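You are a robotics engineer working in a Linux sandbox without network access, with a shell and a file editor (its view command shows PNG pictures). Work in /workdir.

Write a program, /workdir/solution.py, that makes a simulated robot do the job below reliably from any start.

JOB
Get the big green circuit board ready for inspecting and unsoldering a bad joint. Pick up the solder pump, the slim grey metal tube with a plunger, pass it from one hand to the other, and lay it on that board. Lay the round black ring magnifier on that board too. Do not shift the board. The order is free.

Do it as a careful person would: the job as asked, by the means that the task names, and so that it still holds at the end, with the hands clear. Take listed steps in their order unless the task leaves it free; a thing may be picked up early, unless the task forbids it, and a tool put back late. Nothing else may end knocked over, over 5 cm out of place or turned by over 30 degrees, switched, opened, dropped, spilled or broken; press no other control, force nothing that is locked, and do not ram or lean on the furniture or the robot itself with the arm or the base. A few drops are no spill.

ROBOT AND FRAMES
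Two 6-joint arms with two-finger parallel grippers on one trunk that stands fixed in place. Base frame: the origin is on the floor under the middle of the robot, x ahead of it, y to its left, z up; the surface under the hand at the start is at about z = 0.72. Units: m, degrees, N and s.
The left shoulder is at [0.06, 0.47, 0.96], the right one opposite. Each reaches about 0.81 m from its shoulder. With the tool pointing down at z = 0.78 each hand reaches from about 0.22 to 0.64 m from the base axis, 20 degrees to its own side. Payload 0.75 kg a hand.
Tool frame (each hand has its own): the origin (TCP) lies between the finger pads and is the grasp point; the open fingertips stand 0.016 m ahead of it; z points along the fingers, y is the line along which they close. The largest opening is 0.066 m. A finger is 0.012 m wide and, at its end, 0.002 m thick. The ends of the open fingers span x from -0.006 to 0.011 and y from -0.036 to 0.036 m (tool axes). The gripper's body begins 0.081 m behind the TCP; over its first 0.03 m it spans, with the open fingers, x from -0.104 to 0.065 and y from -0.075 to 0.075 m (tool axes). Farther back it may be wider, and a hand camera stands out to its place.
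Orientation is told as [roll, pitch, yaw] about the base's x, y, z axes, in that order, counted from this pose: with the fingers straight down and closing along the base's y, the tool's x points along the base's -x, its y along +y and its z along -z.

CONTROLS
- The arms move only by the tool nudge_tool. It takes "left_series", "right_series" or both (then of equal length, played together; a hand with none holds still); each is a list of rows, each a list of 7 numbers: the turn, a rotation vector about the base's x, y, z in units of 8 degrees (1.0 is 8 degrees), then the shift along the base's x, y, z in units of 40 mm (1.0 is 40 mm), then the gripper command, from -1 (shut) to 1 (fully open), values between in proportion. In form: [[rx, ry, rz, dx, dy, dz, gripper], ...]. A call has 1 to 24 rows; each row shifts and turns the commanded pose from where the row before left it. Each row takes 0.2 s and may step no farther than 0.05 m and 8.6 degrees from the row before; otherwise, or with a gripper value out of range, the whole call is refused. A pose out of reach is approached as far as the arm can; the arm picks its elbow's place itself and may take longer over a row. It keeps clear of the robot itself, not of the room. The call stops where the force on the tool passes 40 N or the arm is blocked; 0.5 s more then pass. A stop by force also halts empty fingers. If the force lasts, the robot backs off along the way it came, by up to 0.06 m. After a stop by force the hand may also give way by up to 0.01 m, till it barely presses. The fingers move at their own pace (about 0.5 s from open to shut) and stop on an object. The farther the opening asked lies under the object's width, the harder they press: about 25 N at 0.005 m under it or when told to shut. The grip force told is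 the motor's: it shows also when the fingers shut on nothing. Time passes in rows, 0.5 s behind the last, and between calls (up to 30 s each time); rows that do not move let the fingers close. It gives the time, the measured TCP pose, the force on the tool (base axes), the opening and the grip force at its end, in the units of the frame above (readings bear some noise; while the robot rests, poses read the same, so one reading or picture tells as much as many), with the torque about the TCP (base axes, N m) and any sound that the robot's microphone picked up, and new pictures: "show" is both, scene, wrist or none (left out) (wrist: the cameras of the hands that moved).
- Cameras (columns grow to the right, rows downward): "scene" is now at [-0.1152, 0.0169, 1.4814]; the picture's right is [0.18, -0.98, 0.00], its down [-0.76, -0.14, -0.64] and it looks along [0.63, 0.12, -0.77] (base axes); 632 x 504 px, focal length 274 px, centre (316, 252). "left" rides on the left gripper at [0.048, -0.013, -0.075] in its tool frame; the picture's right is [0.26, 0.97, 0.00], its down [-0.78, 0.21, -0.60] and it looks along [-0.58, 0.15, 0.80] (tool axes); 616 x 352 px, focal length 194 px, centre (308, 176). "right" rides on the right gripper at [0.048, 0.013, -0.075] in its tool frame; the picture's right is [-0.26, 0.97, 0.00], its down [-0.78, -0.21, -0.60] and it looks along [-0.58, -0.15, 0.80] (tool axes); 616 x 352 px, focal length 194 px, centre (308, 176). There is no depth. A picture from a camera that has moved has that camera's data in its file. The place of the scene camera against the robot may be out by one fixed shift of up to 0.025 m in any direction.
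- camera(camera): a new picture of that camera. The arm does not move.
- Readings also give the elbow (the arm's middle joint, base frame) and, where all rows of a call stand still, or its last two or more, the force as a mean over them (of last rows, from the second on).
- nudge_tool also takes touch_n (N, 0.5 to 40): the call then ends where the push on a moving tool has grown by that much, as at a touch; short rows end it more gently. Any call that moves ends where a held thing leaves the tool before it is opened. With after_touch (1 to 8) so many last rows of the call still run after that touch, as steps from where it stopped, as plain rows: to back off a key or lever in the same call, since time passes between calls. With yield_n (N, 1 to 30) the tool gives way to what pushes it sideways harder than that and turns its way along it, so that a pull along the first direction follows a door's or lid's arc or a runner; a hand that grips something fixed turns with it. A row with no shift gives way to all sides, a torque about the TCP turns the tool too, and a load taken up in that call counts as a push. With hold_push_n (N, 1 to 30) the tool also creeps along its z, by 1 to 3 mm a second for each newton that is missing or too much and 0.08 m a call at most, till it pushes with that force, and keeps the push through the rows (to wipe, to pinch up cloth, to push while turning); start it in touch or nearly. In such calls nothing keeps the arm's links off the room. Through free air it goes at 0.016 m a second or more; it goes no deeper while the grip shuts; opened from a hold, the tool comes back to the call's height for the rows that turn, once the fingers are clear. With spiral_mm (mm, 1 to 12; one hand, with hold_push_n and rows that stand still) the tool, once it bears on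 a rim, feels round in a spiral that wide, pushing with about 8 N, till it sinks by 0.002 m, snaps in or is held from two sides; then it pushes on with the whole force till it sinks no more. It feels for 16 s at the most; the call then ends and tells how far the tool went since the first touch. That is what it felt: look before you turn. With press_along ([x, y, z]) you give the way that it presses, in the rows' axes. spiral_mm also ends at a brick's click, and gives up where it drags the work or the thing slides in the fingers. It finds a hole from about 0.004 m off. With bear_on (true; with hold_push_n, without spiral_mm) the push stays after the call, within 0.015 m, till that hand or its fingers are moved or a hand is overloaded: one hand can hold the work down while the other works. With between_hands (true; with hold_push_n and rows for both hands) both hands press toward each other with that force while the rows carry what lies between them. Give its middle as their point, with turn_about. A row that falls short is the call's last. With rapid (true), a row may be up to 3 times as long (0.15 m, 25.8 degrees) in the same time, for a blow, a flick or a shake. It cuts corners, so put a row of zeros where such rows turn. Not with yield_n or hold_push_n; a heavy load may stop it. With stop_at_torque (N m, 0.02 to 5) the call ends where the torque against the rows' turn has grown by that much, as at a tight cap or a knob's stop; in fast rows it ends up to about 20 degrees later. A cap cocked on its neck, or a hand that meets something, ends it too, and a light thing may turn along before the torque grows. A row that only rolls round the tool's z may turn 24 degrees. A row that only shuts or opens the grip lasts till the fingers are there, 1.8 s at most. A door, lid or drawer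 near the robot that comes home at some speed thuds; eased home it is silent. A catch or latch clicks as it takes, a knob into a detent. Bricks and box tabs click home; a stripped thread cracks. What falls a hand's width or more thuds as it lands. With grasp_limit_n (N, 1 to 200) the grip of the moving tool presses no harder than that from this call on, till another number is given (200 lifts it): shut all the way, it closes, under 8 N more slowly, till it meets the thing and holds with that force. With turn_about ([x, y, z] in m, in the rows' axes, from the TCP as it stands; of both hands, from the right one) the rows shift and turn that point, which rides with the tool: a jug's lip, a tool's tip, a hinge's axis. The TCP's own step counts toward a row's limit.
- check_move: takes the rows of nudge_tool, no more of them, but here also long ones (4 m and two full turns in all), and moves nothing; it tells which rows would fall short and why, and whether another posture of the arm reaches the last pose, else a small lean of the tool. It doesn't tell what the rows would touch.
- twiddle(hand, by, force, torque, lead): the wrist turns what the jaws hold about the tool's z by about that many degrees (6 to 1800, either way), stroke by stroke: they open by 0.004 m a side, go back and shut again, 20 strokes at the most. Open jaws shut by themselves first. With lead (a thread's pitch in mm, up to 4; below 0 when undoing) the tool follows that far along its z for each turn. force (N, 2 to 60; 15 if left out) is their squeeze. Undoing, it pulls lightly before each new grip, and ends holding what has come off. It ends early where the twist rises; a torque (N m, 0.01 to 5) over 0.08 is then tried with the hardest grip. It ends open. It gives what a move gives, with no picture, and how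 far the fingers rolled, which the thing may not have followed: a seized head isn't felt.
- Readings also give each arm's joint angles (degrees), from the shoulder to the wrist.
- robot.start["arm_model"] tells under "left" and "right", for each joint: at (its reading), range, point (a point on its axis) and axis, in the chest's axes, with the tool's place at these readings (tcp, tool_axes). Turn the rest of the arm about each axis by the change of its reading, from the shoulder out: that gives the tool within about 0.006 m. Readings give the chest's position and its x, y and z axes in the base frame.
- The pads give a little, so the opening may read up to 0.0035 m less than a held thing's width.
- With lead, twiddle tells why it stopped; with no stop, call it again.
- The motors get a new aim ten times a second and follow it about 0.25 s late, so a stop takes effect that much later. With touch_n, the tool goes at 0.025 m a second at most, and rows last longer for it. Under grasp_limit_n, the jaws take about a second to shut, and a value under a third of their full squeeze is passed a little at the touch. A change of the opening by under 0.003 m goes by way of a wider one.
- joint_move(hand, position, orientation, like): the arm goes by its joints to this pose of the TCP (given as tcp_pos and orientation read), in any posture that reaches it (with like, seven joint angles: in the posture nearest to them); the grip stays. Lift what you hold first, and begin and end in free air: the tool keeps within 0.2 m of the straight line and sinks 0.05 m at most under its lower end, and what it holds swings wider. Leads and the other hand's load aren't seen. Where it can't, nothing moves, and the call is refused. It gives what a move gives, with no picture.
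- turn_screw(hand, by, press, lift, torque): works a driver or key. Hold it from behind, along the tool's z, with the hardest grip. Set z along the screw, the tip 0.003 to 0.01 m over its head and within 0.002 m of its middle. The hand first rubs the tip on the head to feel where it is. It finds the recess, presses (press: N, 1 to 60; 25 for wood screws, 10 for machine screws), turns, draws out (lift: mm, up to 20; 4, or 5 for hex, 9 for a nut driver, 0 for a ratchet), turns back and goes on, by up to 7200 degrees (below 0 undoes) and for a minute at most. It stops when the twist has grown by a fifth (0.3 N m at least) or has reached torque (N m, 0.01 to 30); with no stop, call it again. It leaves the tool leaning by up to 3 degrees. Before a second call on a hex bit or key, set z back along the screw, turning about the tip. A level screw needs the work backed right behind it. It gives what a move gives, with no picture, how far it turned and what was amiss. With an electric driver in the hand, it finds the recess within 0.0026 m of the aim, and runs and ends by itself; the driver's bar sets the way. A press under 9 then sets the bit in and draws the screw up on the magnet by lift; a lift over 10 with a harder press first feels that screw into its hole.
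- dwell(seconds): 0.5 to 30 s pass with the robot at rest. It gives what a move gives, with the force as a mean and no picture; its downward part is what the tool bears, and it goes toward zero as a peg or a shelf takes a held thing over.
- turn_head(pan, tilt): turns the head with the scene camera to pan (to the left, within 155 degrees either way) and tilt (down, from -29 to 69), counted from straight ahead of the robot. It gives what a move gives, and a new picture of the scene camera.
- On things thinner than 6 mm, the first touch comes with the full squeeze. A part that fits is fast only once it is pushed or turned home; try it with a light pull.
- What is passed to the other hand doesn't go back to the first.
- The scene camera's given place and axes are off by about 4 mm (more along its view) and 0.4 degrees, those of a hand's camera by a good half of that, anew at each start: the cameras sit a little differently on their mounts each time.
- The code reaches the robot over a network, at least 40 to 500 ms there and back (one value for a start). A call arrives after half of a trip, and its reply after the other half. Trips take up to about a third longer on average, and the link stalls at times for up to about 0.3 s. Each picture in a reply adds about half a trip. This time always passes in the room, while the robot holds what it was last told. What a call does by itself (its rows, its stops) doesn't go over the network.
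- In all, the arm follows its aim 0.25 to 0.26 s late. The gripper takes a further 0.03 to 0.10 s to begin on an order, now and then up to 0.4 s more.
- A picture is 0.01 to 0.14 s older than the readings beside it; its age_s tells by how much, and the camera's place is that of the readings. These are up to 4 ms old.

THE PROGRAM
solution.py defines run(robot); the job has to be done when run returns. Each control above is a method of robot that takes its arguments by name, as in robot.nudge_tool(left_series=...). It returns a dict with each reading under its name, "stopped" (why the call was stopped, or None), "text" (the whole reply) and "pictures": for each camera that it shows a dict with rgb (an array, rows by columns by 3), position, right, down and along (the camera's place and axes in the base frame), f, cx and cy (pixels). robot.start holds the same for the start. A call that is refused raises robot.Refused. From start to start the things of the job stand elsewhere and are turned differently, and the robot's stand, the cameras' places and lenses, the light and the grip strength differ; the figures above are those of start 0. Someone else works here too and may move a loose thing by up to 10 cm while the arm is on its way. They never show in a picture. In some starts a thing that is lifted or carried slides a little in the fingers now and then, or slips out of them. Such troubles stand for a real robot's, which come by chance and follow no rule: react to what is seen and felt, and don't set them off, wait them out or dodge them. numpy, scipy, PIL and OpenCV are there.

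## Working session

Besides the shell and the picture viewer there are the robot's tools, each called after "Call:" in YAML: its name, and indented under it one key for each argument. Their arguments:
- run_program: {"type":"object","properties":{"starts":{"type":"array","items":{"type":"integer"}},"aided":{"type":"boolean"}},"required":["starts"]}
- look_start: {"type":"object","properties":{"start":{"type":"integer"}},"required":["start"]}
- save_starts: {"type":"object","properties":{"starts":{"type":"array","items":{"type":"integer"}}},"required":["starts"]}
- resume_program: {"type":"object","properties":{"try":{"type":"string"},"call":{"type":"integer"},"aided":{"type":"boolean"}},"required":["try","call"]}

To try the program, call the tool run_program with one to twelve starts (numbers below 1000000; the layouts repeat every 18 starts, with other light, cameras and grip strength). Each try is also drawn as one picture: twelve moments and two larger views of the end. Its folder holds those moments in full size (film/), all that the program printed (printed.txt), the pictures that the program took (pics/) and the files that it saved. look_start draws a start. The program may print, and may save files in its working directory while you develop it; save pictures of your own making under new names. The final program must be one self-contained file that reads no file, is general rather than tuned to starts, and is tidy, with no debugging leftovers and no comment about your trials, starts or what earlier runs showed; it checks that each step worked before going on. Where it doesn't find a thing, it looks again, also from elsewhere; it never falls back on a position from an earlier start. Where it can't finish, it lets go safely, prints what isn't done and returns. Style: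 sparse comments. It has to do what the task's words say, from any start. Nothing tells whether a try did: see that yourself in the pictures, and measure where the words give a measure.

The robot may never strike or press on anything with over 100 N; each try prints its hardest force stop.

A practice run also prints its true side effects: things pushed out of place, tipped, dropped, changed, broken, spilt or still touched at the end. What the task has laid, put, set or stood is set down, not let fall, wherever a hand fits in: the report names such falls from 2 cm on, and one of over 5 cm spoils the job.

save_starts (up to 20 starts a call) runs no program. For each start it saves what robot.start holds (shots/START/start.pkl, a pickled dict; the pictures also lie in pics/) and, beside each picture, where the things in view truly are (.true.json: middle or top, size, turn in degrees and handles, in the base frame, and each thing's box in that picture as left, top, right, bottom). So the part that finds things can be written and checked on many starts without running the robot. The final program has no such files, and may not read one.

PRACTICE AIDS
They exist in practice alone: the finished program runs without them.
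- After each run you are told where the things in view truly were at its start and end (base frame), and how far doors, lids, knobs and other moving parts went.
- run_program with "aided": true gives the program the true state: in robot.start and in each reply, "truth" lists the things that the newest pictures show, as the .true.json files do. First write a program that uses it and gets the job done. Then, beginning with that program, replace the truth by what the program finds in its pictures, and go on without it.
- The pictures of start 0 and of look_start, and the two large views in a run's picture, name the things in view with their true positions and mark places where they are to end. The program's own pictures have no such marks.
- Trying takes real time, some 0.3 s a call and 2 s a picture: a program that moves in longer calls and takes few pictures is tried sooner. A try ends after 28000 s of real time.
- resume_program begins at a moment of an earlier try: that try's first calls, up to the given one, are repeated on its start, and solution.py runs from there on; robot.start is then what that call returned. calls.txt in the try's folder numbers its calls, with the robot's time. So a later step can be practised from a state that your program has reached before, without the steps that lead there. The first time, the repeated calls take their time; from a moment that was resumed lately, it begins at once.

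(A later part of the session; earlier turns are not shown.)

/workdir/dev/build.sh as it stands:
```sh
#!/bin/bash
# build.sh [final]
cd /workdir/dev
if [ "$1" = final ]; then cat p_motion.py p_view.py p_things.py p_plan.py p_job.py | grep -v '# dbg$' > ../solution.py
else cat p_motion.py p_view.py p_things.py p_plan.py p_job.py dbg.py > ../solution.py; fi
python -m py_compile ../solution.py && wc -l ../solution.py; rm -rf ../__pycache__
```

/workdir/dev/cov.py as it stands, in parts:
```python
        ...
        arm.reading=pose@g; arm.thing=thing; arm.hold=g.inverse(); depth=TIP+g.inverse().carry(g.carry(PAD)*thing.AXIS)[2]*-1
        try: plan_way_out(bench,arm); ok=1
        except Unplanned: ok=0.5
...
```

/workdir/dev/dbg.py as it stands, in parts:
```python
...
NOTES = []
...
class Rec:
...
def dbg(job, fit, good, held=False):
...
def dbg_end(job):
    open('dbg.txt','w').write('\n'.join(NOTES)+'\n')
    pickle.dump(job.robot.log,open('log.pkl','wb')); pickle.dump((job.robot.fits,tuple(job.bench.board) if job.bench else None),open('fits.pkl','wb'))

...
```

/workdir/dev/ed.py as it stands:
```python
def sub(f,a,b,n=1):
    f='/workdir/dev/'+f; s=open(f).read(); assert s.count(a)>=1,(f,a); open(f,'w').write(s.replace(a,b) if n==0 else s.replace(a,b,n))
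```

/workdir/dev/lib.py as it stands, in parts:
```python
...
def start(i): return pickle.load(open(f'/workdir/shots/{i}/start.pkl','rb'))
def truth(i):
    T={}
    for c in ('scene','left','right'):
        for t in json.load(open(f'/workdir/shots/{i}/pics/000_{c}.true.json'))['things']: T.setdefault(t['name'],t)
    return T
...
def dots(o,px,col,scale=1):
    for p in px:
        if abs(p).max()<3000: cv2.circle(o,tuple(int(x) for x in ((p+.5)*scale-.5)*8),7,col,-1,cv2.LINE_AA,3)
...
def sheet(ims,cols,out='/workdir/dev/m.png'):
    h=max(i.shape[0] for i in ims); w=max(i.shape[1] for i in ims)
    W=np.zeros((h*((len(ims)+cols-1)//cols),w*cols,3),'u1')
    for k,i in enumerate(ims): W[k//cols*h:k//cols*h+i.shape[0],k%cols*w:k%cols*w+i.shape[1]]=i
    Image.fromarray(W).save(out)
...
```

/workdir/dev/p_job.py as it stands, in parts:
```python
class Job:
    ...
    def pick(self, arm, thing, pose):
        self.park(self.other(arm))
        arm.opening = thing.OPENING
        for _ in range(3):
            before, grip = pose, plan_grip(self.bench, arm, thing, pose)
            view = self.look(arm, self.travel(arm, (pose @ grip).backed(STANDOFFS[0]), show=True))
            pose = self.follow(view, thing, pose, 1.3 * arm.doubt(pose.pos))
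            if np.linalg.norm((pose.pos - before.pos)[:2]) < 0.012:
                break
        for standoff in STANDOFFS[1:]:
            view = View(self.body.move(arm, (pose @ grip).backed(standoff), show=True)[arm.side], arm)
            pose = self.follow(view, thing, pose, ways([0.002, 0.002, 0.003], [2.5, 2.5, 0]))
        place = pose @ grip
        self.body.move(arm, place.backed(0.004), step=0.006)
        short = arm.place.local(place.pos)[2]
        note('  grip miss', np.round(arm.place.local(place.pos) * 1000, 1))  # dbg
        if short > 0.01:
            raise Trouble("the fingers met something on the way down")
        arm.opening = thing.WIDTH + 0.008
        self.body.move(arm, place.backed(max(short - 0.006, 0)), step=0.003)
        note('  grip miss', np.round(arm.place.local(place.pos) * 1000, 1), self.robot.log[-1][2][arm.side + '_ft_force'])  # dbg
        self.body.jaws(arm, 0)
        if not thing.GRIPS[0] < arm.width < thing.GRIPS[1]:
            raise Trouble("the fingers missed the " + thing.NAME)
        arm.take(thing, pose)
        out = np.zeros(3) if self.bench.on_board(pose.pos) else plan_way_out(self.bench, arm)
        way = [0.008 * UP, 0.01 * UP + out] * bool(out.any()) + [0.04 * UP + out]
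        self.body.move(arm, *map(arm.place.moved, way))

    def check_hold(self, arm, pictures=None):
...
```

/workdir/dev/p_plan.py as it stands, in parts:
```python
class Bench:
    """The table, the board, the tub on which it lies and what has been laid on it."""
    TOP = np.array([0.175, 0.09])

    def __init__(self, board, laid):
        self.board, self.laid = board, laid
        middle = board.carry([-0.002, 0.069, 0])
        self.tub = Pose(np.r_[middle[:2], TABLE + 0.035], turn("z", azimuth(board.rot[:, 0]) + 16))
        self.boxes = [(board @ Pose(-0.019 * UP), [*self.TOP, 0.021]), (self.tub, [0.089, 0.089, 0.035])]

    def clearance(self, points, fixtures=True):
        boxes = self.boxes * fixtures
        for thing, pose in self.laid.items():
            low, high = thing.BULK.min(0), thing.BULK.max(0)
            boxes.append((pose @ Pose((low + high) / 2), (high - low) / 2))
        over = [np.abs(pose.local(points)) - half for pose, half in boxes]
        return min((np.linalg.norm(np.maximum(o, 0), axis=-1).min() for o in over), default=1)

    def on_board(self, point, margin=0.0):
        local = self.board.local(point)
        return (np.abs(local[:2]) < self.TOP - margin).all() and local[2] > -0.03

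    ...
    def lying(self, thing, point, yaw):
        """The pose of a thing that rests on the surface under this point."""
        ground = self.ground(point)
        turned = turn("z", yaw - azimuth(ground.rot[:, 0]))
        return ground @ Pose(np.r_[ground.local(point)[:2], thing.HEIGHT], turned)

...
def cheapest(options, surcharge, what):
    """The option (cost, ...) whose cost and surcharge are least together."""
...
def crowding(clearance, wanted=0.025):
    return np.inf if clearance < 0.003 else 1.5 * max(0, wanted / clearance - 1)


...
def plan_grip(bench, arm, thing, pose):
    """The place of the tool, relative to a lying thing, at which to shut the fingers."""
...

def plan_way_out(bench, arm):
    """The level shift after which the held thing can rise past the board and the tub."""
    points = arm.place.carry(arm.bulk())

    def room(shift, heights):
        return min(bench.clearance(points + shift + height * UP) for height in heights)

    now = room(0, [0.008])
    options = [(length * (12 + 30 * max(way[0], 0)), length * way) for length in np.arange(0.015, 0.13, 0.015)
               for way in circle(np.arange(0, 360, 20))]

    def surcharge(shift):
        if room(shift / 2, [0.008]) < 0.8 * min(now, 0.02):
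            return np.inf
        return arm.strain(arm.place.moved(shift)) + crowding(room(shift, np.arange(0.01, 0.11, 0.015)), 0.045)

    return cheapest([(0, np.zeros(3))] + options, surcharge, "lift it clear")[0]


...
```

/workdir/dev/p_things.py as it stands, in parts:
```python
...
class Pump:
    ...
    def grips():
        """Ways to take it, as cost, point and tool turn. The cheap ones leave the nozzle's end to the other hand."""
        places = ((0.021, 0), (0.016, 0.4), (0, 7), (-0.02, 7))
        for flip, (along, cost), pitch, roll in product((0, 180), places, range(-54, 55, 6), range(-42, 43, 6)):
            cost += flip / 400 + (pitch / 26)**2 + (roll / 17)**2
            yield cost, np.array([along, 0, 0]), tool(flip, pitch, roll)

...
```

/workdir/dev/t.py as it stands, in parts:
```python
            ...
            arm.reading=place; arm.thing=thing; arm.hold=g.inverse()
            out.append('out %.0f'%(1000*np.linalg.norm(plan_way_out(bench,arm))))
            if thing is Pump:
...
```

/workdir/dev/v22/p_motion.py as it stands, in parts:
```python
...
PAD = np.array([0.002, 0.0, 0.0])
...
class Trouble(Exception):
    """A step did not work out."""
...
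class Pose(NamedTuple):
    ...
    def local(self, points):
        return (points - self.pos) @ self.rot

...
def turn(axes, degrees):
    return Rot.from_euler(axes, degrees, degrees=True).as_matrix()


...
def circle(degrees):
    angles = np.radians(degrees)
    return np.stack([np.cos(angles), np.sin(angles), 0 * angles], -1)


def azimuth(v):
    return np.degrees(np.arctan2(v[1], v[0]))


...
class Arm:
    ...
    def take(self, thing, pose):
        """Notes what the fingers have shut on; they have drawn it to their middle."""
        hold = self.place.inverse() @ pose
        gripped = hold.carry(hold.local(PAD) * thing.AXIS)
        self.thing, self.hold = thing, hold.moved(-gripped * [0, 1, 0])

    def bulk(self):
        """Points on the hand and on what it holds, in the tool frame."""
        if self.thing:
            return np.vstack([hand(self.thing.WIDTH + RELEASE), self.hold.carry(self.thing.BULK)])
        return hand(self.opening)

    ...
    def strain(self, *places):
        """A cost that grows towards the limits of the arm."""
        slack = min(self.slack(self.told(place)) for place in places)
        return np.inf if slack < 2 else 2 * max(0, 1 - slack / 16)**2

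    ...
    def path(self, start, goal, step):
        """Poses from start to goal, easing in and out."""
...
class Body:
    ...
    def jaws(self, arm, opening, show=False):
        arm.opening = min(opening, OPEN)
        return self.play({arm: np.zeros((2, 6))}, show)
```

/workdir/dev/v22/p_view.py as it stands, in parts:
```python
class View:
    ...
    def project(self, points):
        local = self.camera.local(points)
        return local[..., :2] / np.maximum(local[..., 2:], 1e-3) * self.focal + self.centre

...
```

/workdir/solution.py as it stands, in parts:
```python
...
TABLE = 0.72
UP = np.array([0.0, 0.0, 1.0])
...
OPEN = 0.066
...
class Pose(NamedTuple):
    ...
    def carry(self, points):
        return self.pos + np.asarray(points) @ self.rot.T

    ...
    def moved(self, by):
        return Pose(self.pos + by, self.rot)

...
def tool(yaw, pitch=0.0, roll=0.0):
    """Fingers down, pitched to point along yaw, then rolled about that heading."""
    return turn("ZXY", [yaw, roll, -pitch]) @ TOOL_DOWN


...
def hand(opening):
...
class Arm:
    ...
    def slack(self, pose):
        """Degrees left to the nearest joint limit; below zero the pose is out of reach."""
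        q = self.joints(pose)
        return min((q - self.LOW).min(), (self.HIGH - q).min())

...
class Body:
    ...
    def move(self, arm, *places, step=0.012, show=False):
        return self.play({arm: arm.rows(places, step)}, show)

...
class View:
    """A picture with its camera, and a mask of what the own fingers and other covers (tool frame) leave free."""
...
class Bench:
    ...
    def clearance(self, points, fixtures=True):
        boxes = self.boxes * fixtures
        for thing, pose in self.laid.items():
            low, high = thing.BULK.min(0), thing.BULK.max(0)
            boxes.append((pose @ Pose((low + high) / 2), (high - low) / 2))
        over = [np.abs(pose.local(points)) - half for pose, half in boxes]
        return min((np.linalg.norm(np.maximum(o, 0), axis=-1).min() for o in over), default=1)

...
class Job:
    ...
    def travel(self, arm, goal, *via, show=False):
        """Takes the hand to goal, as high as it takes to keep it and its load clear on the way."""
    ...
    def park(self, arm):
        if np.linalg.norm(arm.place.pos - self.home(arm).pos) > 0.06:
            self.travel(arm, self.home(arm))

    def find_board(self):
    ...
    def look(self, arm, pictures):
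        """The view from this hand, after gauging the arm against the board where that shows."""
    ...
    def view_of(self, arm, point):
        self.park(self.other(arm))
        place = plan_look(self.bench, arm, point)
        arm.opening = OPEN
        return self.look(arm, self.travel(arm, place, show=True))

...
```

View /workdir/dev/m.png

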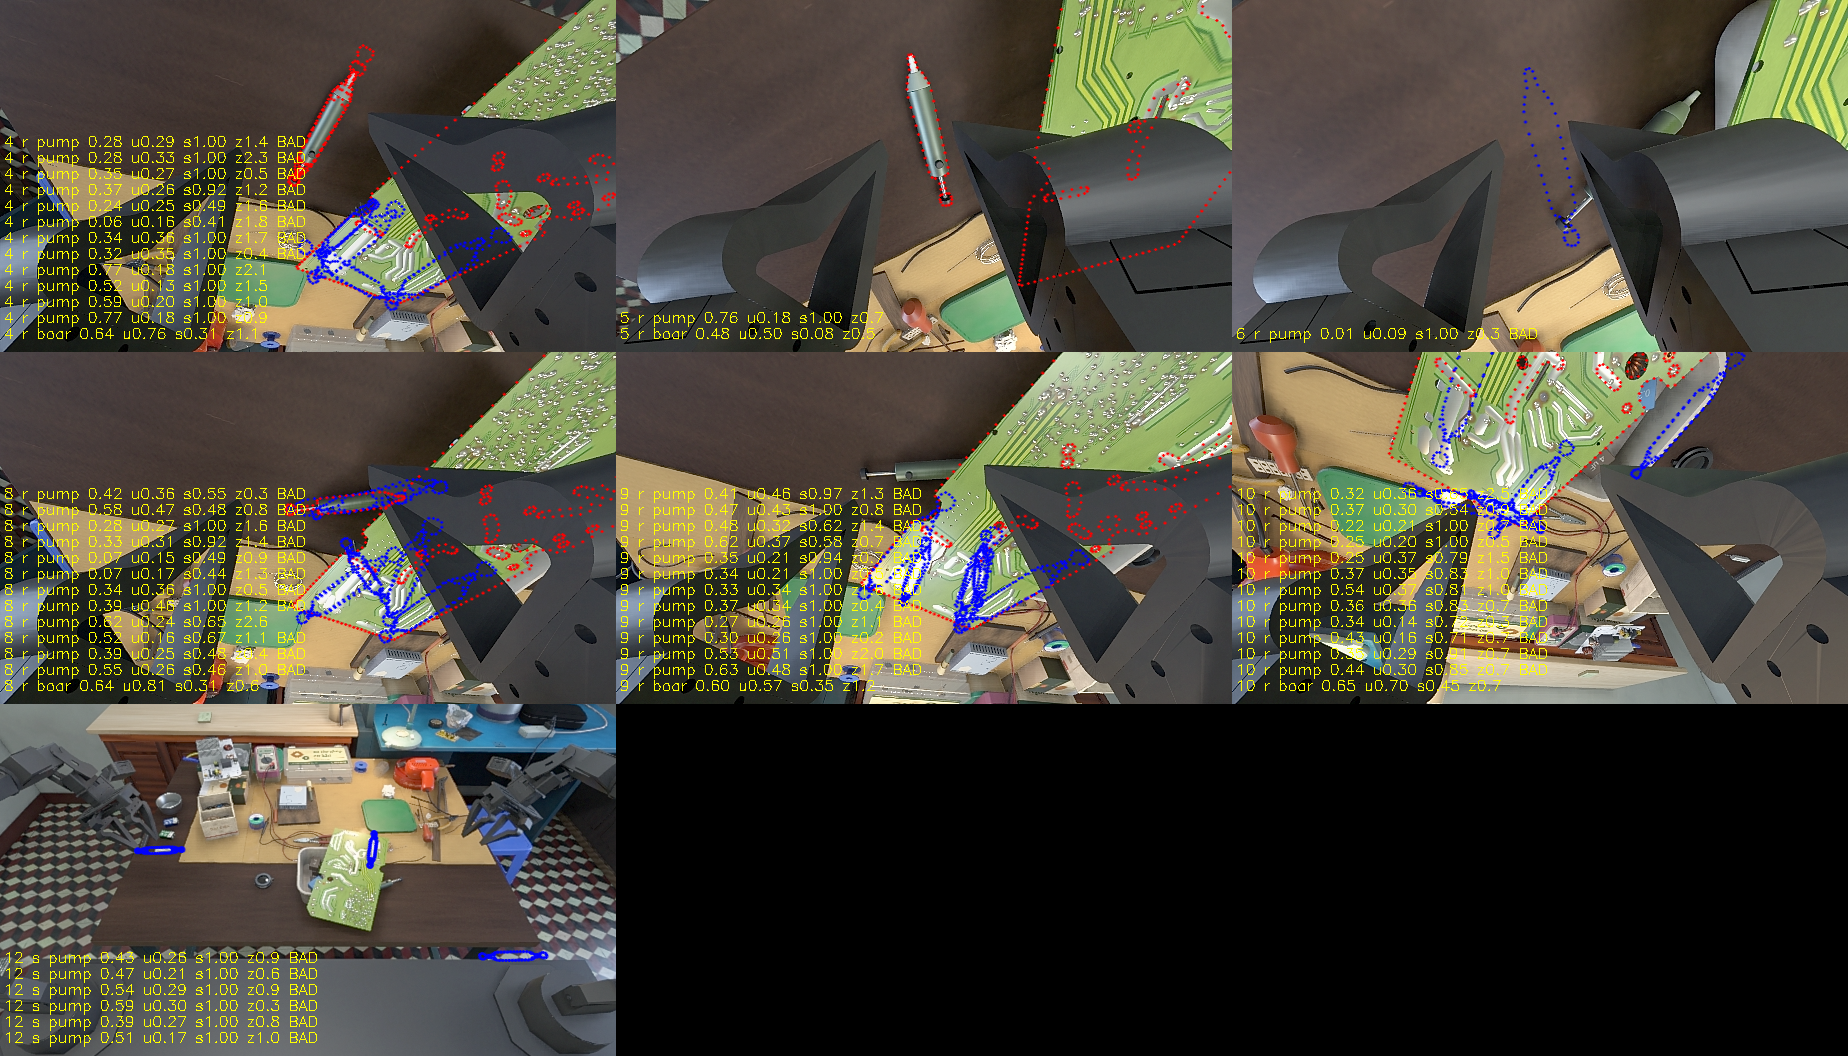

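```bash
cd /workdir/dev
sed -i "s/^MISHAPS=.*/MISHAPS=[]/" dbg.py; ./build.sh; cat >> ../solution.py <<'E'

def run(robot):
    robot=Rec(robot); job=Job(robot); job.find_board(); b=job.bench.board; L,R=job.arms; out=[]
    for arm,first,stops in ((R,(-0.05,-0.15),((-0.22,-0.13,25),(-0.14,-0.16,55),(-0.06,-0.16,74),(0.0,-0.16,85))),(L,(-0.18,0.15),((-0.17,0.18,-70),(-0.22,0.12,-50),(-0.24,0.04,-25)))):
        p=b.carry([*first,0]); p[2]=TABLE; job.view_of(arm,p)
        for u,v,yaw in stops:
            p=b.carry([u,v,0]); p[2]=0.765
            place=Pose(p,tool(yaw,40)); print(arm.side,u,v,arm.slack(place),job.bench.clearance(place.carry(hand(OPEN))))
            if arm.slack(place)<1: continue
            job.look(arm,job.travel(arm,place.moved(0.09*UP),show=True))
            pic=job.body.move(arm,place,show=True)[arm.side]; out.append((pic,tuple(View(pic,arm).camera)))
            job.body.move(arm,place.moved(0.09*UP))
        job.park(arm)
    pickle.dump((out,tuple(b)),open('under.pkl','wb')); dbg_end(job)
E
```

```text
1233 ../solution.py
```

Call:
run_program:
  starts: [8]
  aided: true

```text
start 8: the program ran to its end; ended at 93 s after 22 calls; force stops 0; side effects: none; picture: runs/019_start8/film.png
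truly, at the start (base frame, m): solder pump middle [0.603, -0.379, 0.73], turned -89.0 degrees; green circuit board middle [0.553, -0.017, 0.785], turned -106.0 degrees; ring magnifier middle [0.502, 0.401, 0.728], turned -41.0 degrees; blue film capacitor middle [0.54, 0.081, 0.752], turned -49.0 degrees; open parts tub middle [0.57, 0.05, 0.755], turned -90.0 degrees; black point-three microfarad capacitor middle [0.571, 0.081, 0.732], turned -87.0 degrees; brown four microfarad capacitor middle [0.62, 0.086, 0.755], turned -17.0 degrees; brown five microfarad capacitor middle [0.617, 0.077, 0.734], turned -9.0 degrees
truly, at the end (base frame, m): solder pump middle [0.603, -0.379, 0.73], turned -89.0 degrees; green circuit board middle [0.553, -0.017, 0.785], turned -106.0 degrees; ring magnifier middle [0.502, 0.401, 0.728], turned -41.0 degrees; solder pump plunger middle [0.602, -0.297, 0.73], slid to -0.0 (shut 0.0, open 0.032)
truly, parts that move: solder pump plunger slides from 0 (shut) to 32 (open) mm: -0 at the start, -0 to -0 on the way, -0 at the end; solder pump button slides from 0 (shut) to 3 (open) mm: -0 at the start, -0 to -0 on the way, -0 at the end; long-nose pliers handle turns from 0 (shut) to 32 (open) degrees: -0 at the start, -0 to -0 on the way, -0 at the end
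right -0.22 -0.13 15.690578185332711 0.05684792889974489
right -0.14 -0.16 -8.276092014118746 0.048030087292918834
right -0.06 -0.16 15.394633984094956 0.05820871703865979
right 0.0 -0.16 21.100472159753153 0.05175344887465283
left -0.17 0.18 14.679805550681344 0.05990553674708551
left -0.22 0.12 -20.706772612399874 0.05206428846646248
left -0.24 0.04 13.681965024430482 0.047318416078988255
```

```bash
cd /workdir/dev; ./build.sh; cat > un.py <<'E'
from lib import *
out,b=pickle.load(open('/workdir/runs/019_start8/under.pkl','rb')); b=Pose(*b); ims=[]
def box(o,v,low,high,col,s):
    c=np.array(list(product(*zip(low,high))))
    for i in range(8):
        for j in range(i):
            if (c[i]!=c[j]).sum()==1:
                pts=b.carry(np.linspace(c[i],c[j],30)); pts=pts[v.camera.local(pts)[:,2]>0.02]; dots(o,v.project(pts),col,s)
for pic,cam in out:
    v=View(pic); v.camera=Pose(*cam); s=1.5
    o=cv2.resize((255*(pic['rgb']/255.)**0.6).astype('u1'),None,fx=s,fy=s,interpolation=cv2.INTER_CUBIC)
    box(o,v,[-.175,-.09,-.04],[.175,.09,0.002],(255,0,0),s); print(np.round(b.local(v.camera.pos)*1000))
    ims.append(o)
sheet(ims,2)
E
python un.py
```

```text
1233 ../solution.py
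[-291. -181.   -7.]
[ -74. -247.    1.]
[   3. -247.    2.]
[-233.  239.  -26.]
[-328.   41.  -20.]
```

View /workdir/dev/m.png

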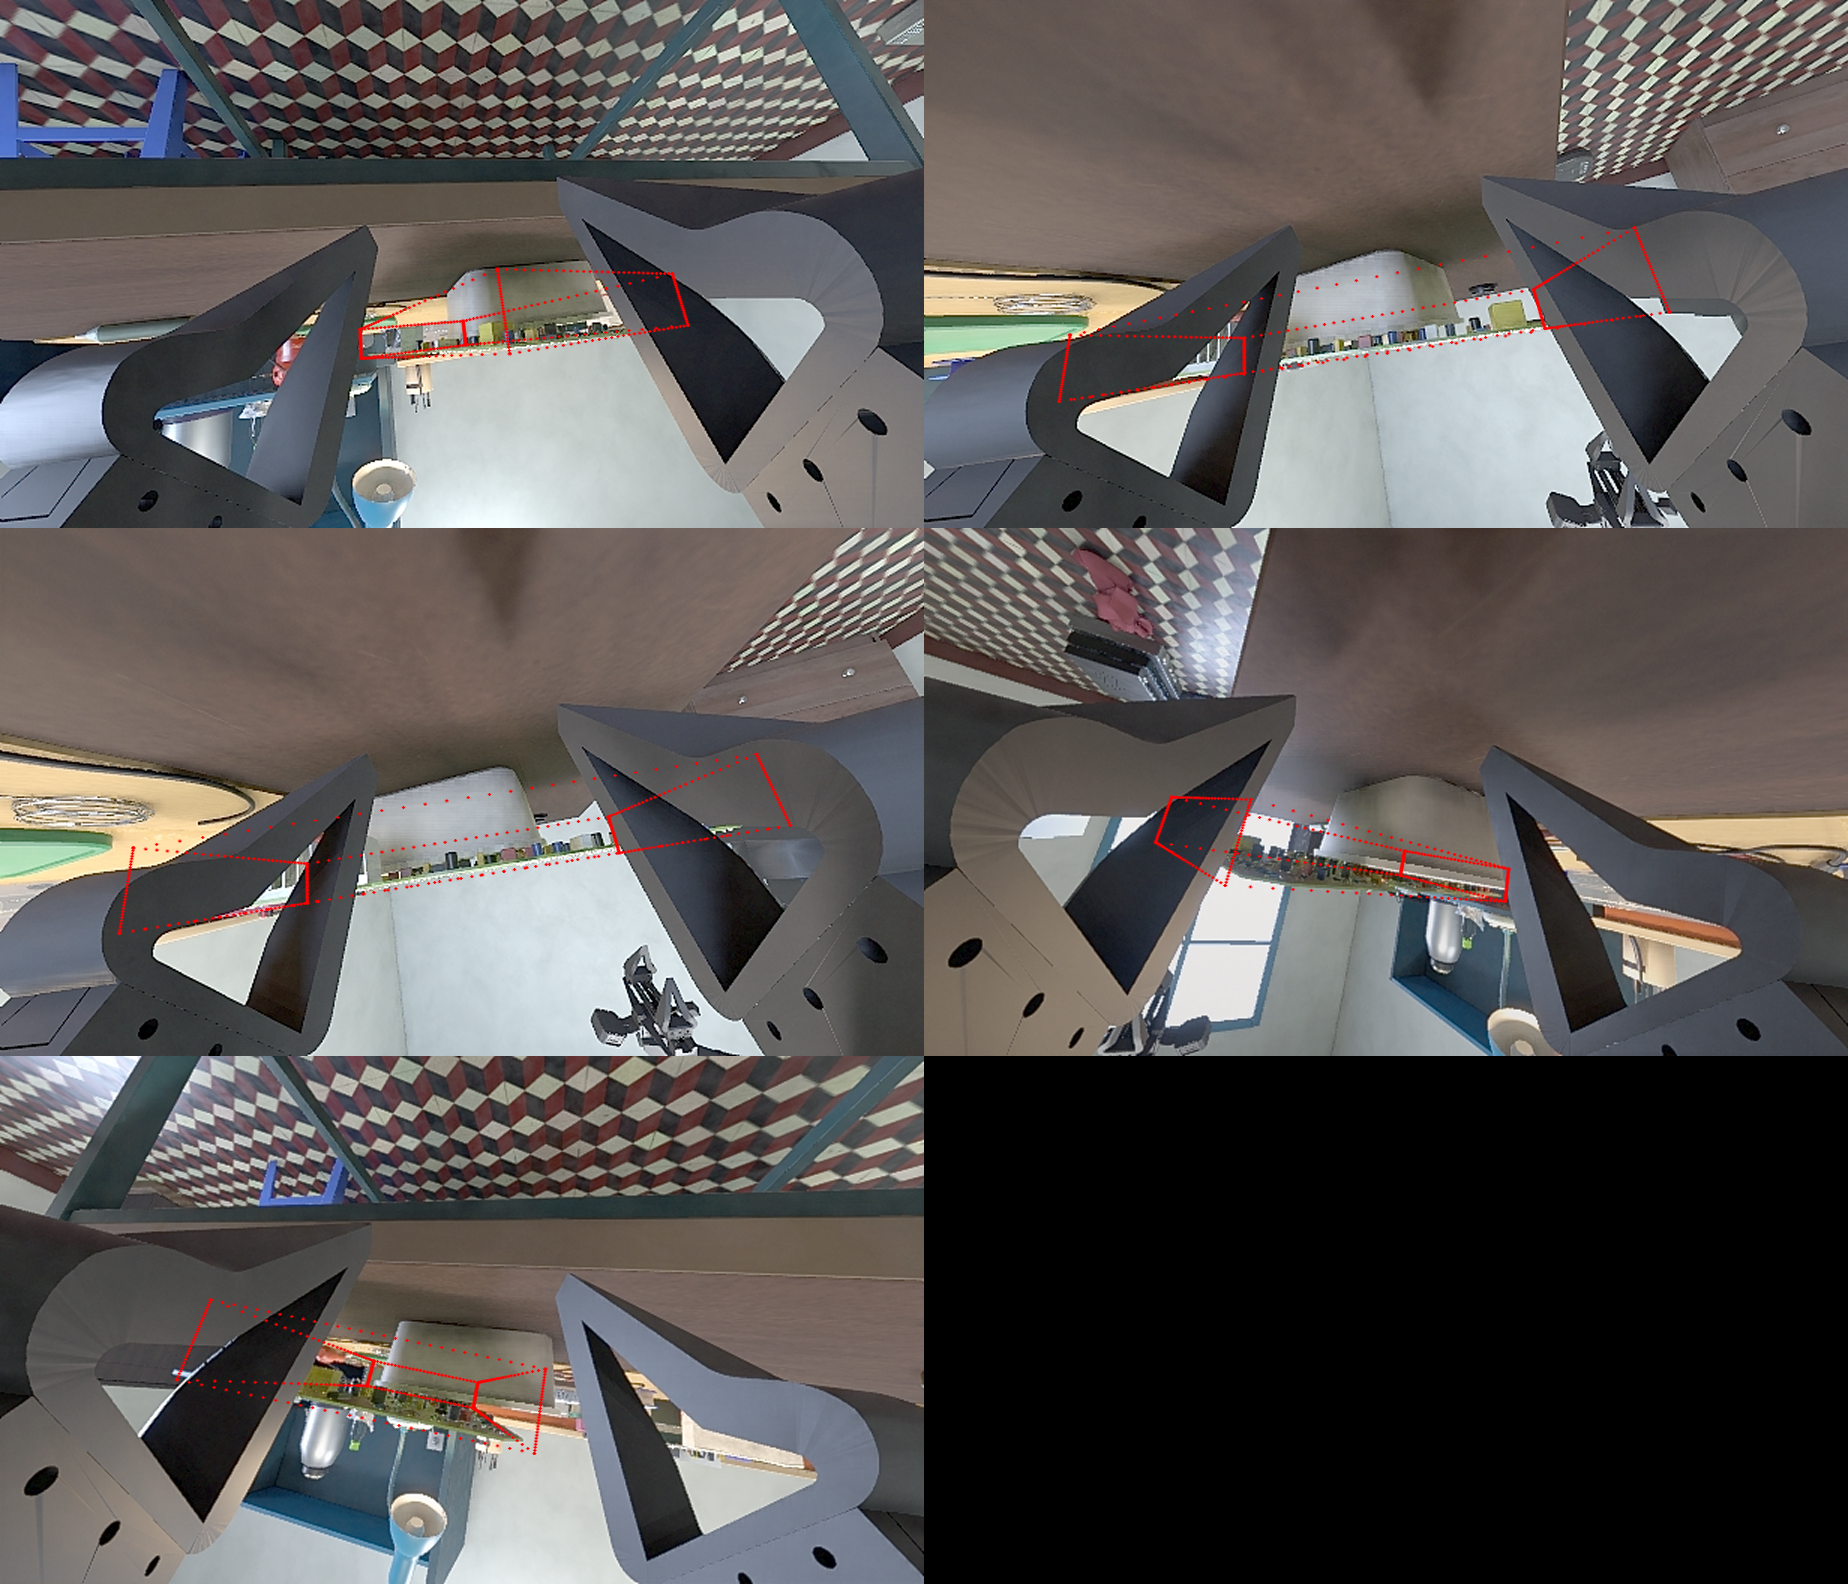

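```bash
cd /workdir/dev; cat > un2.py <<'E'
from lib import *
out,b=pickle.load(open('/workdir/runs/019_start8/under.pkl','rb')); b=Pose(*b); ims=[]
for k,vv in ((0,-0.085),(1,-0.08),(2,-0.08)):
    pic,cam=out[k]; v=View(pic); v.camera=Pose(*cam)
    U,Z=np.meshgrid(np.arange(-.2,.2,.00025),np.arange(.015,-.09,-.00025)); P=b.carry(np.stack([U,0*U+vv,Z],-1)); px=v.project(P).astype('f4')
    o=cv2.remap((255*(pic['rgb']/255.)**0.6).astype('u1'),px,None,cv2.INTER_CUBIC)
    for z in (0,-.02,-.04): y=int((.015-z)/.00025); o[y,::4]=(255,0,0)
    for u in np.arange(-.15,.2,.05): x=int((u+.2)/.00025); o[::4,x]=(255,0,0); cv2.putText(o,'%d'%round(u*1000),(x+2,14),0,.5,(255,0,0))
    ims.append(o)
sheet(ims,1)
E
python un2.py
```

```text
(no output)
```

View /workdir/dev/m.png

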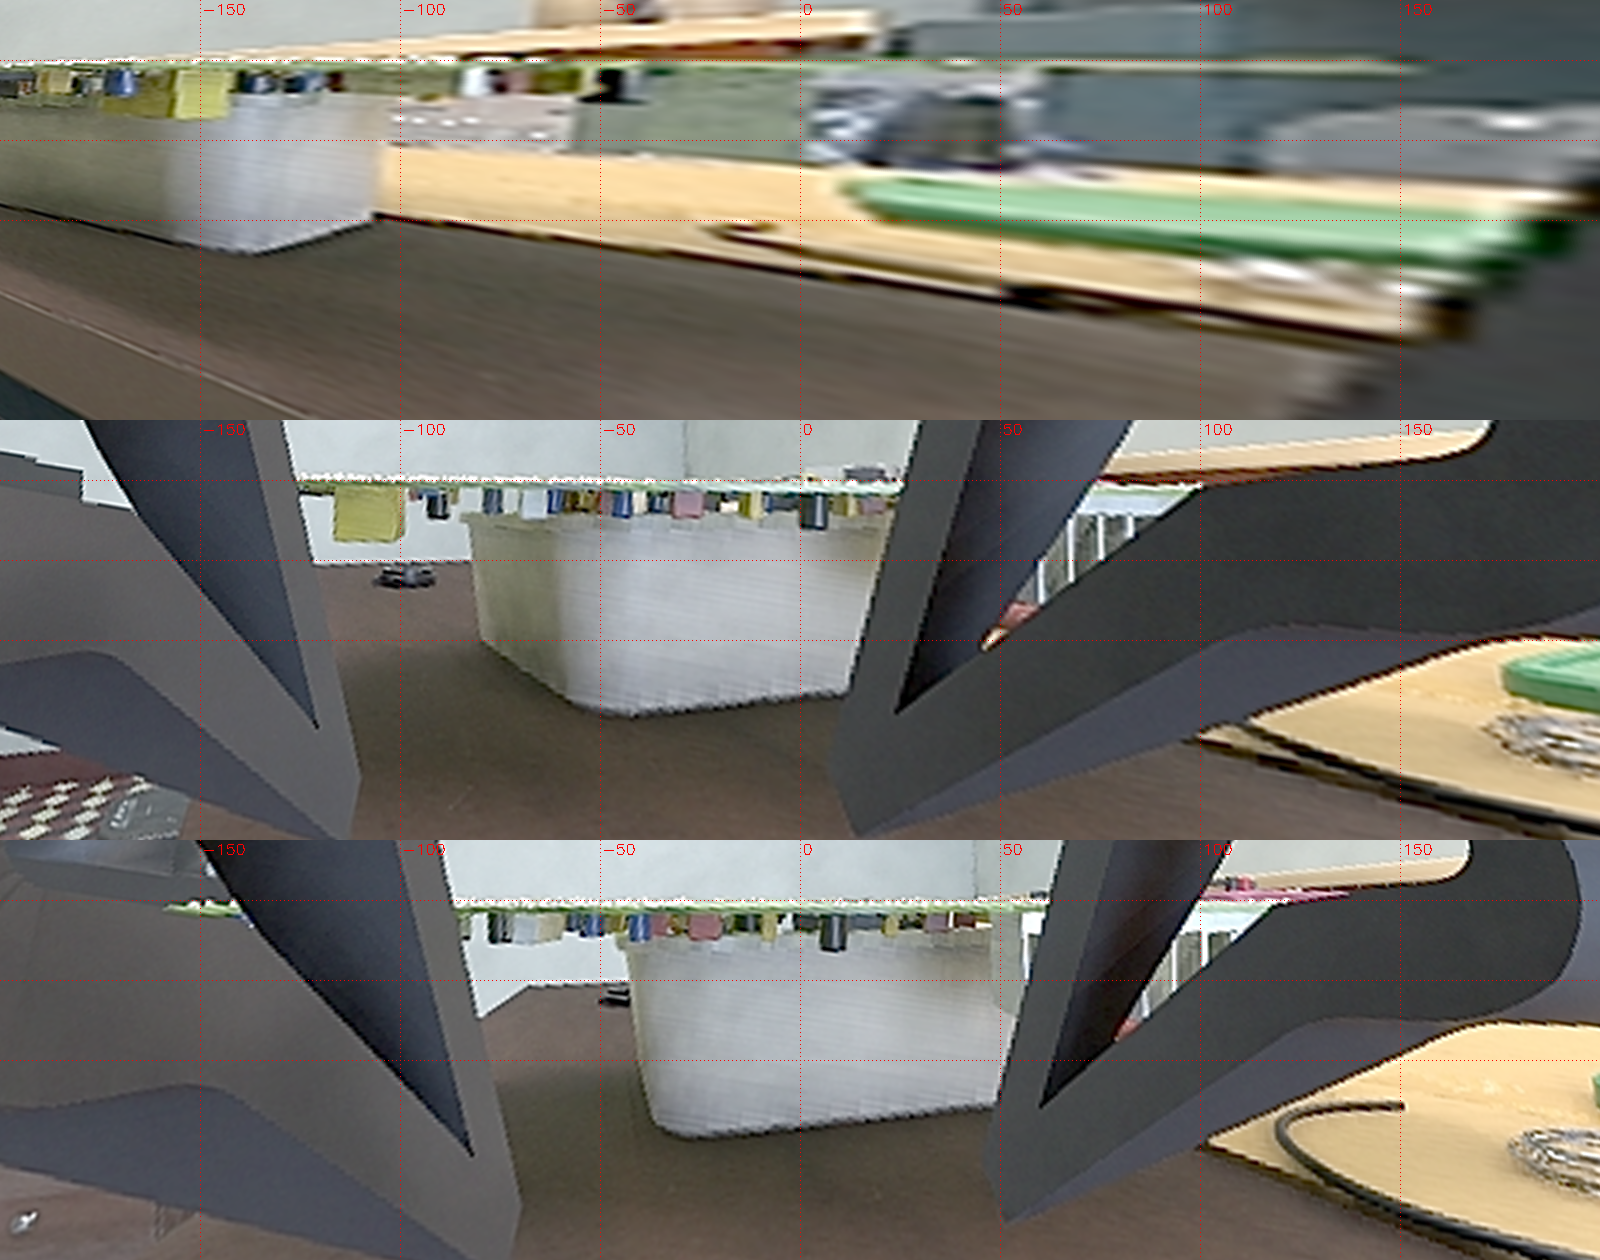

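```bash
cd /workdir/dev; python - <<'E'
from lib import *
seen=set(); n=0
for d in sorted(glob.glob('/workdir/runs/*_start*')):
    st=int(d.split('start')[-1])
    if not os.path.exists(d+'/dbg.txt') or not os.path.exists(d+'/log.pkl') or st in seen: continue
    log=[e[-1] for e in pickle.load(open(d+'/log.pkl','rb'))]; seen.add(st); n+=1
    for name in ('solder pump','ring magnifier'):
        t0=truth(st%18)[name]
        for k,r in enumerate(log):
            t=next((t for t in r.get('truth') or [] if t['name']==name),None)
            if not t: continue
            if t['centre'][2]>0.735: break
            dd=np.array(t['centre'])-t0['centre']
            if np.linalg.norm(dd)>0.012: print(st,name,k,np.round(dd*1000),round(np.linalg.norm(dd)*1000),(t['yaw']-t0['yaw']+180)%360-180); break
print(n)
E
```

```text
37 solder pump 10 [  8. -17.   0.] 19 16.0
40 ring magnifier 40 [-66.   0.   0.] 66 -10.0
42 ring magnifier 37 [ 2. 63.  0.] 63 1.0
44 ring magnifier 39 [ 61. -13.   0.] 62 5.0
48 solder pump 6 [52. 27.  0.] 59 2.0
49 solder pump 6 [-31. -78.   0.] 84 52.0
50 solder pump 7 [-53.   1.   0.] 53 -3.0
56 solder pump 6 [-84.   6.   0.] 84 -54.0
60 solder pump 6 [37. 64.  0.] 74 -56.0
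25
```

```bash
cd /workdir/dev; python - <<'E'
from ed import sub
sub('p_plan.py','''    """The table, the board, the tub on which it lies and what has been laid on it."""''',
'''    """The table, the board with the heat sink under it, the tub on which it lies and what has been laid on it."""''')
sub('p_plan.py','''        self.boxes = [(board @ Pose(-0.019 * UP), [*self.TOP, 0.021]), (self.tub, [0.089, 0.089, 0.035])]
''','''        self.overhang = [(board @ Pose(-0.005 * UP), np.r_[self.TOP, 0.007]),
                         (board @ Pose(np.array([0.1, -0.05, -0.017])), np.array([0.043, 0.02, 0.017]))]
''')
sub('p_plan.py','''        boxes = self.boxes * fixtures
''','''        boxes = [*self.overhang, (self.tub, [0.089, 0.089, 0.035])] * fixtures
''')
sub('p_plan.py','''    def on_board(self''','''    def hidden(self, eye, points):
        """The share of these points on the table that the board hides from the eye."""
        eye, points = self.board.local(eye), self.board.local(points)
        crossings = points + points[:, 2:] / (points[:, 2:] - eye[2]) * (eye - points)
        return (np.abs(crossings[:, :2]) < self.TOP).all(1).mean()

    def on_board(self''')
sub('p_plan.py','''    return np.inf if clearance < 0.003 else''','''    return np.inf if clearance < 0.0045 else''')
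sub('p_plan.py','''def plan_way_out(bench, arm):
    """The level shift after which the held thing can rise past the board and the tub."""
    points = arm.place.carry(arm.bulk())

    def room(shift, heights):
        return min(bench.clearance(points + shift + height * UP) for height in heights)

    now = room(0, [0.008])
    options = [(length * (12 + 30 * max(way[0], 0)), length * way) for length in np.arange(0.015, 0.13, 0.015)
               for way in circle(np.arange(0, 360, 20))]

    def surcharge(shift):
        if room(shift / 2, [0.008]) < 0.8 * min(now, 0.02):
            return np.inf
        return arm.strain(arm.place.moved(shift)) + crowding(room(shift, np.arange(0.01, 0.11, 0.015)), 0.045)

    return cheapest([(0, np.zeros(3))] + options, surcharge, "lift it clear")[0]
''','''def plan_way_out(bench, arm, thing, pose):
    """The shifts that take a gripped thing out from beside or under the board, and up."""
    if bench.on_board(pose.pos):
        return [0.04 * UP]
    points = np.vstack([arm.place.carry(hand(thing.WIDTH)), pose.carry(thing.BULK)])
    back = 0.008 * arm.place.rot[:, 2] / arm.place.rot[2, 2]
    now = min(bench.clearance(points + back), 0.02)
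    options = [(length * (12 + 30 * max(way[0], 0)), back + length * way)
               for length, way in product(np.arange(0, 0.16, 0.015), circle(np.arange(0, 360, 20)))]

    def surcharge(shift):
        if min(bench.clearance(points + part) for part in np.linspace(back, shift, 5)) < 0.8 * now:
            return np.inf
        room = min(bench.clearance(points + shift + height * UP) for height in np.arange(0, 0.1, 0.014))
        return arm.strain(arm.place.moved(shift)) + crowding(room, 0.045)

    shift, = cheapest(options, surcharge, "lift the " + thing.NAME + " clear")
    return [back, shift, shift + 0.032 * UP] if (shift != back).any() else [shift + 0.032 * UP]
''')
sub('p_job.py','''        self.body.jaws(arm, 0)
        if not thing.GRIPS[0] < arm.width < thing.GRIPS[1]:
            raise Trouble("the fingers missed the " + thing.NAME)
        arm.take(thing, pose)
        out = np.zeros(3) if self.bench.on_board(pose.pos) else plan_way_out(self.bench, arm)
        way = [0.008 * UP, 0.01 * UP + out] * bool(out.any()) + [0.04 * UP + out]
        self.body.move(arm, *map(arm.place.moved, way))
''','''        way = plan_way_out(self.bench, arm, thing, pose)
        self.body.jaws(arm, 0)
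        if not thing.GRIPS[0] < arm.width < thing.GRIPS[1]:
            raise Trouble("the fingers missed the " + thing.NAME)
        arm.take(thing, pose)
        self.body.move(arm, *map(arm.place.moved, way))
''')
sub('p_things.py','''((0.021, 0), (0.016, 0.4), (0, 7), (-0.02, 7))''','''((0.021, 0), (0.016, 0.4), (0, 7), (-0.022, 7), (0.052, 10))''')
sub('t.py',"1000*np.linalg.norm(plan_way_out(bench,arm))","1000*np.linalg.norm(plan_way_out(bench,arm,thing,pose)[-1][:2])")
sub('cov.py',"plan_way_out(bench,arm)","plan_way_out(bench,arm,thing,pose)")
E
cat > wk.py <<'E'
# grip coverage after a random move by the other worker
from lib import *
rng=np.random.default_rng(1); thing={'pump':Pump,'ring':Ring}[sys.argv[1]]; N=int(sys.argv[2]); res=[]; S=[start(i) for i in range(18)]; TT=[truth(i) for i in range(18)]; tm=0
while len(res)<N:
    i=rng.integers(18); T=TT[i]; c=np.array(T['green circuit board']['centre']); bench=Bench(Pose(np.r_[c[:2],.801],turn('ZYX',[-16,1,2.5])),{})
    t=T[thing.NAME]; p=np.array(t['centre'])+rng.uniform(.05,.1)*circle(rng.uniform(0,360))
    pose=bench.lying(thing,p,t['yaw']+(180 if thing is Pump else 158)+rng.choice([0,0,-55,55])); pts=pose.carry(thing.BULK)
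    if (np.abs(bench.tub.local(pts)[:,:2]).max(1)<0.092).any() or pts[:,0].min()<c[0]-.23 or abs(pts[:,1]-c[1]-.02).max()>.52: continue
    arm=Arm('right' if thing is Pump else 'left',S[i]); NOTES.clear(); t0=time.time(); loc=bench.board.local(pose.pos)
    try:
        g=plan_grip(bench,arm,thing,pose); cl=bench.clearance((pose@g).carry(hand(thing.OPENING))); arm.reading=pose@g
        plan_way_out(bench,arm,thing,pose); res.append((1,g.carry(PAD)[0],cl))
    except Unplanned as e: res.append((0,np.nan,np.nan)); print(i,np.round(p,2),np.round(loc[:2]*1000),round(azimuth(bench.board.rot.T@pose.rot[:,0])),e)
    tm=max(tm,time.time()-t0)
R=np.array(res); print(thing.NAME,'ok %.3f'%R[:,0].mean(),'regrasp %.3f'%((R[:,1]<.009)|(R[:,1]>.05)).mean(),'s52 %.3f'%(R[:,1]>.05).mean(),'clear<10mm %.3f'%(R[:,2]<.01).mean(),'tmax %.1f'%tm)
E
(python wk.py pump 500 > /tmp/c1.txt &  python wk.py ring 500 > /tmp/c2.txt; wait); cat /tmp/c1.txt /tmp/c2.txt
```

```text
4 [ 0.49 -0.13  0.73] [  6. -62.] 29 found no way to grip the solder pump
1 [ 0.45 -0.13  0.73] [ 13. -65.] -19 found no way to grip the solder pump
1 [ 0.46 -0.14  0.73] [ 30. -68.] -19 found no way to grip the solder pump
10 [ 0.51 -0.13  0.73] [ 26. -59.] 9 found no way to grip the solder pump
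10 [ 0.5  -0.16  0.73] [ 29. -93.] 9 found no way to grip the solder pump
10 [ 0.56 -0.15  0.73] [ 84. -67.] 9 found no way to grip the solder pump
10 [ 0.49 -0.14  0.73] [ 12. -77.] 9 found no way to grip the solder pump
10 [ 0.54 -0.16  0.73] [ 65. -83.] 9 found no way to grip the solder pump
6 [ 0.44 -0.17  0.73] [ -2. -56.] 4 found no way to grip the solder pump
4 [ 0.49 -0.13  0.73] [  6. -66.] 29 found no way to grip the solder pump
1 [ 0.49 -0.13  0.73] [ 54. -54.] -19 found no way to grip the solder pump
1 [ 0.45 -0.14  0.73] [ 20. -74.] 36 found no way to grip the solder pump
6 [ 0.39 -0.19  0.73] [-40. -93.] 4 found no way to grip the solder pump
1 [ 0.39 -0.12  0.73] [-45. -67.] -19 found no way to grip the solder pump
solder pump ok 0.972 regrasp 0.032 s52 0.008 clear<10mm 0.048 tmax 1.3
4 [0.63 0.11 0.73] [ 78. 198.] 169 found no way to grip the ring magnifier
ring magnifier ok 0.998 regrasp 0.998 s52 0.000 clear<10mm 0.010 tmax 0.5
```

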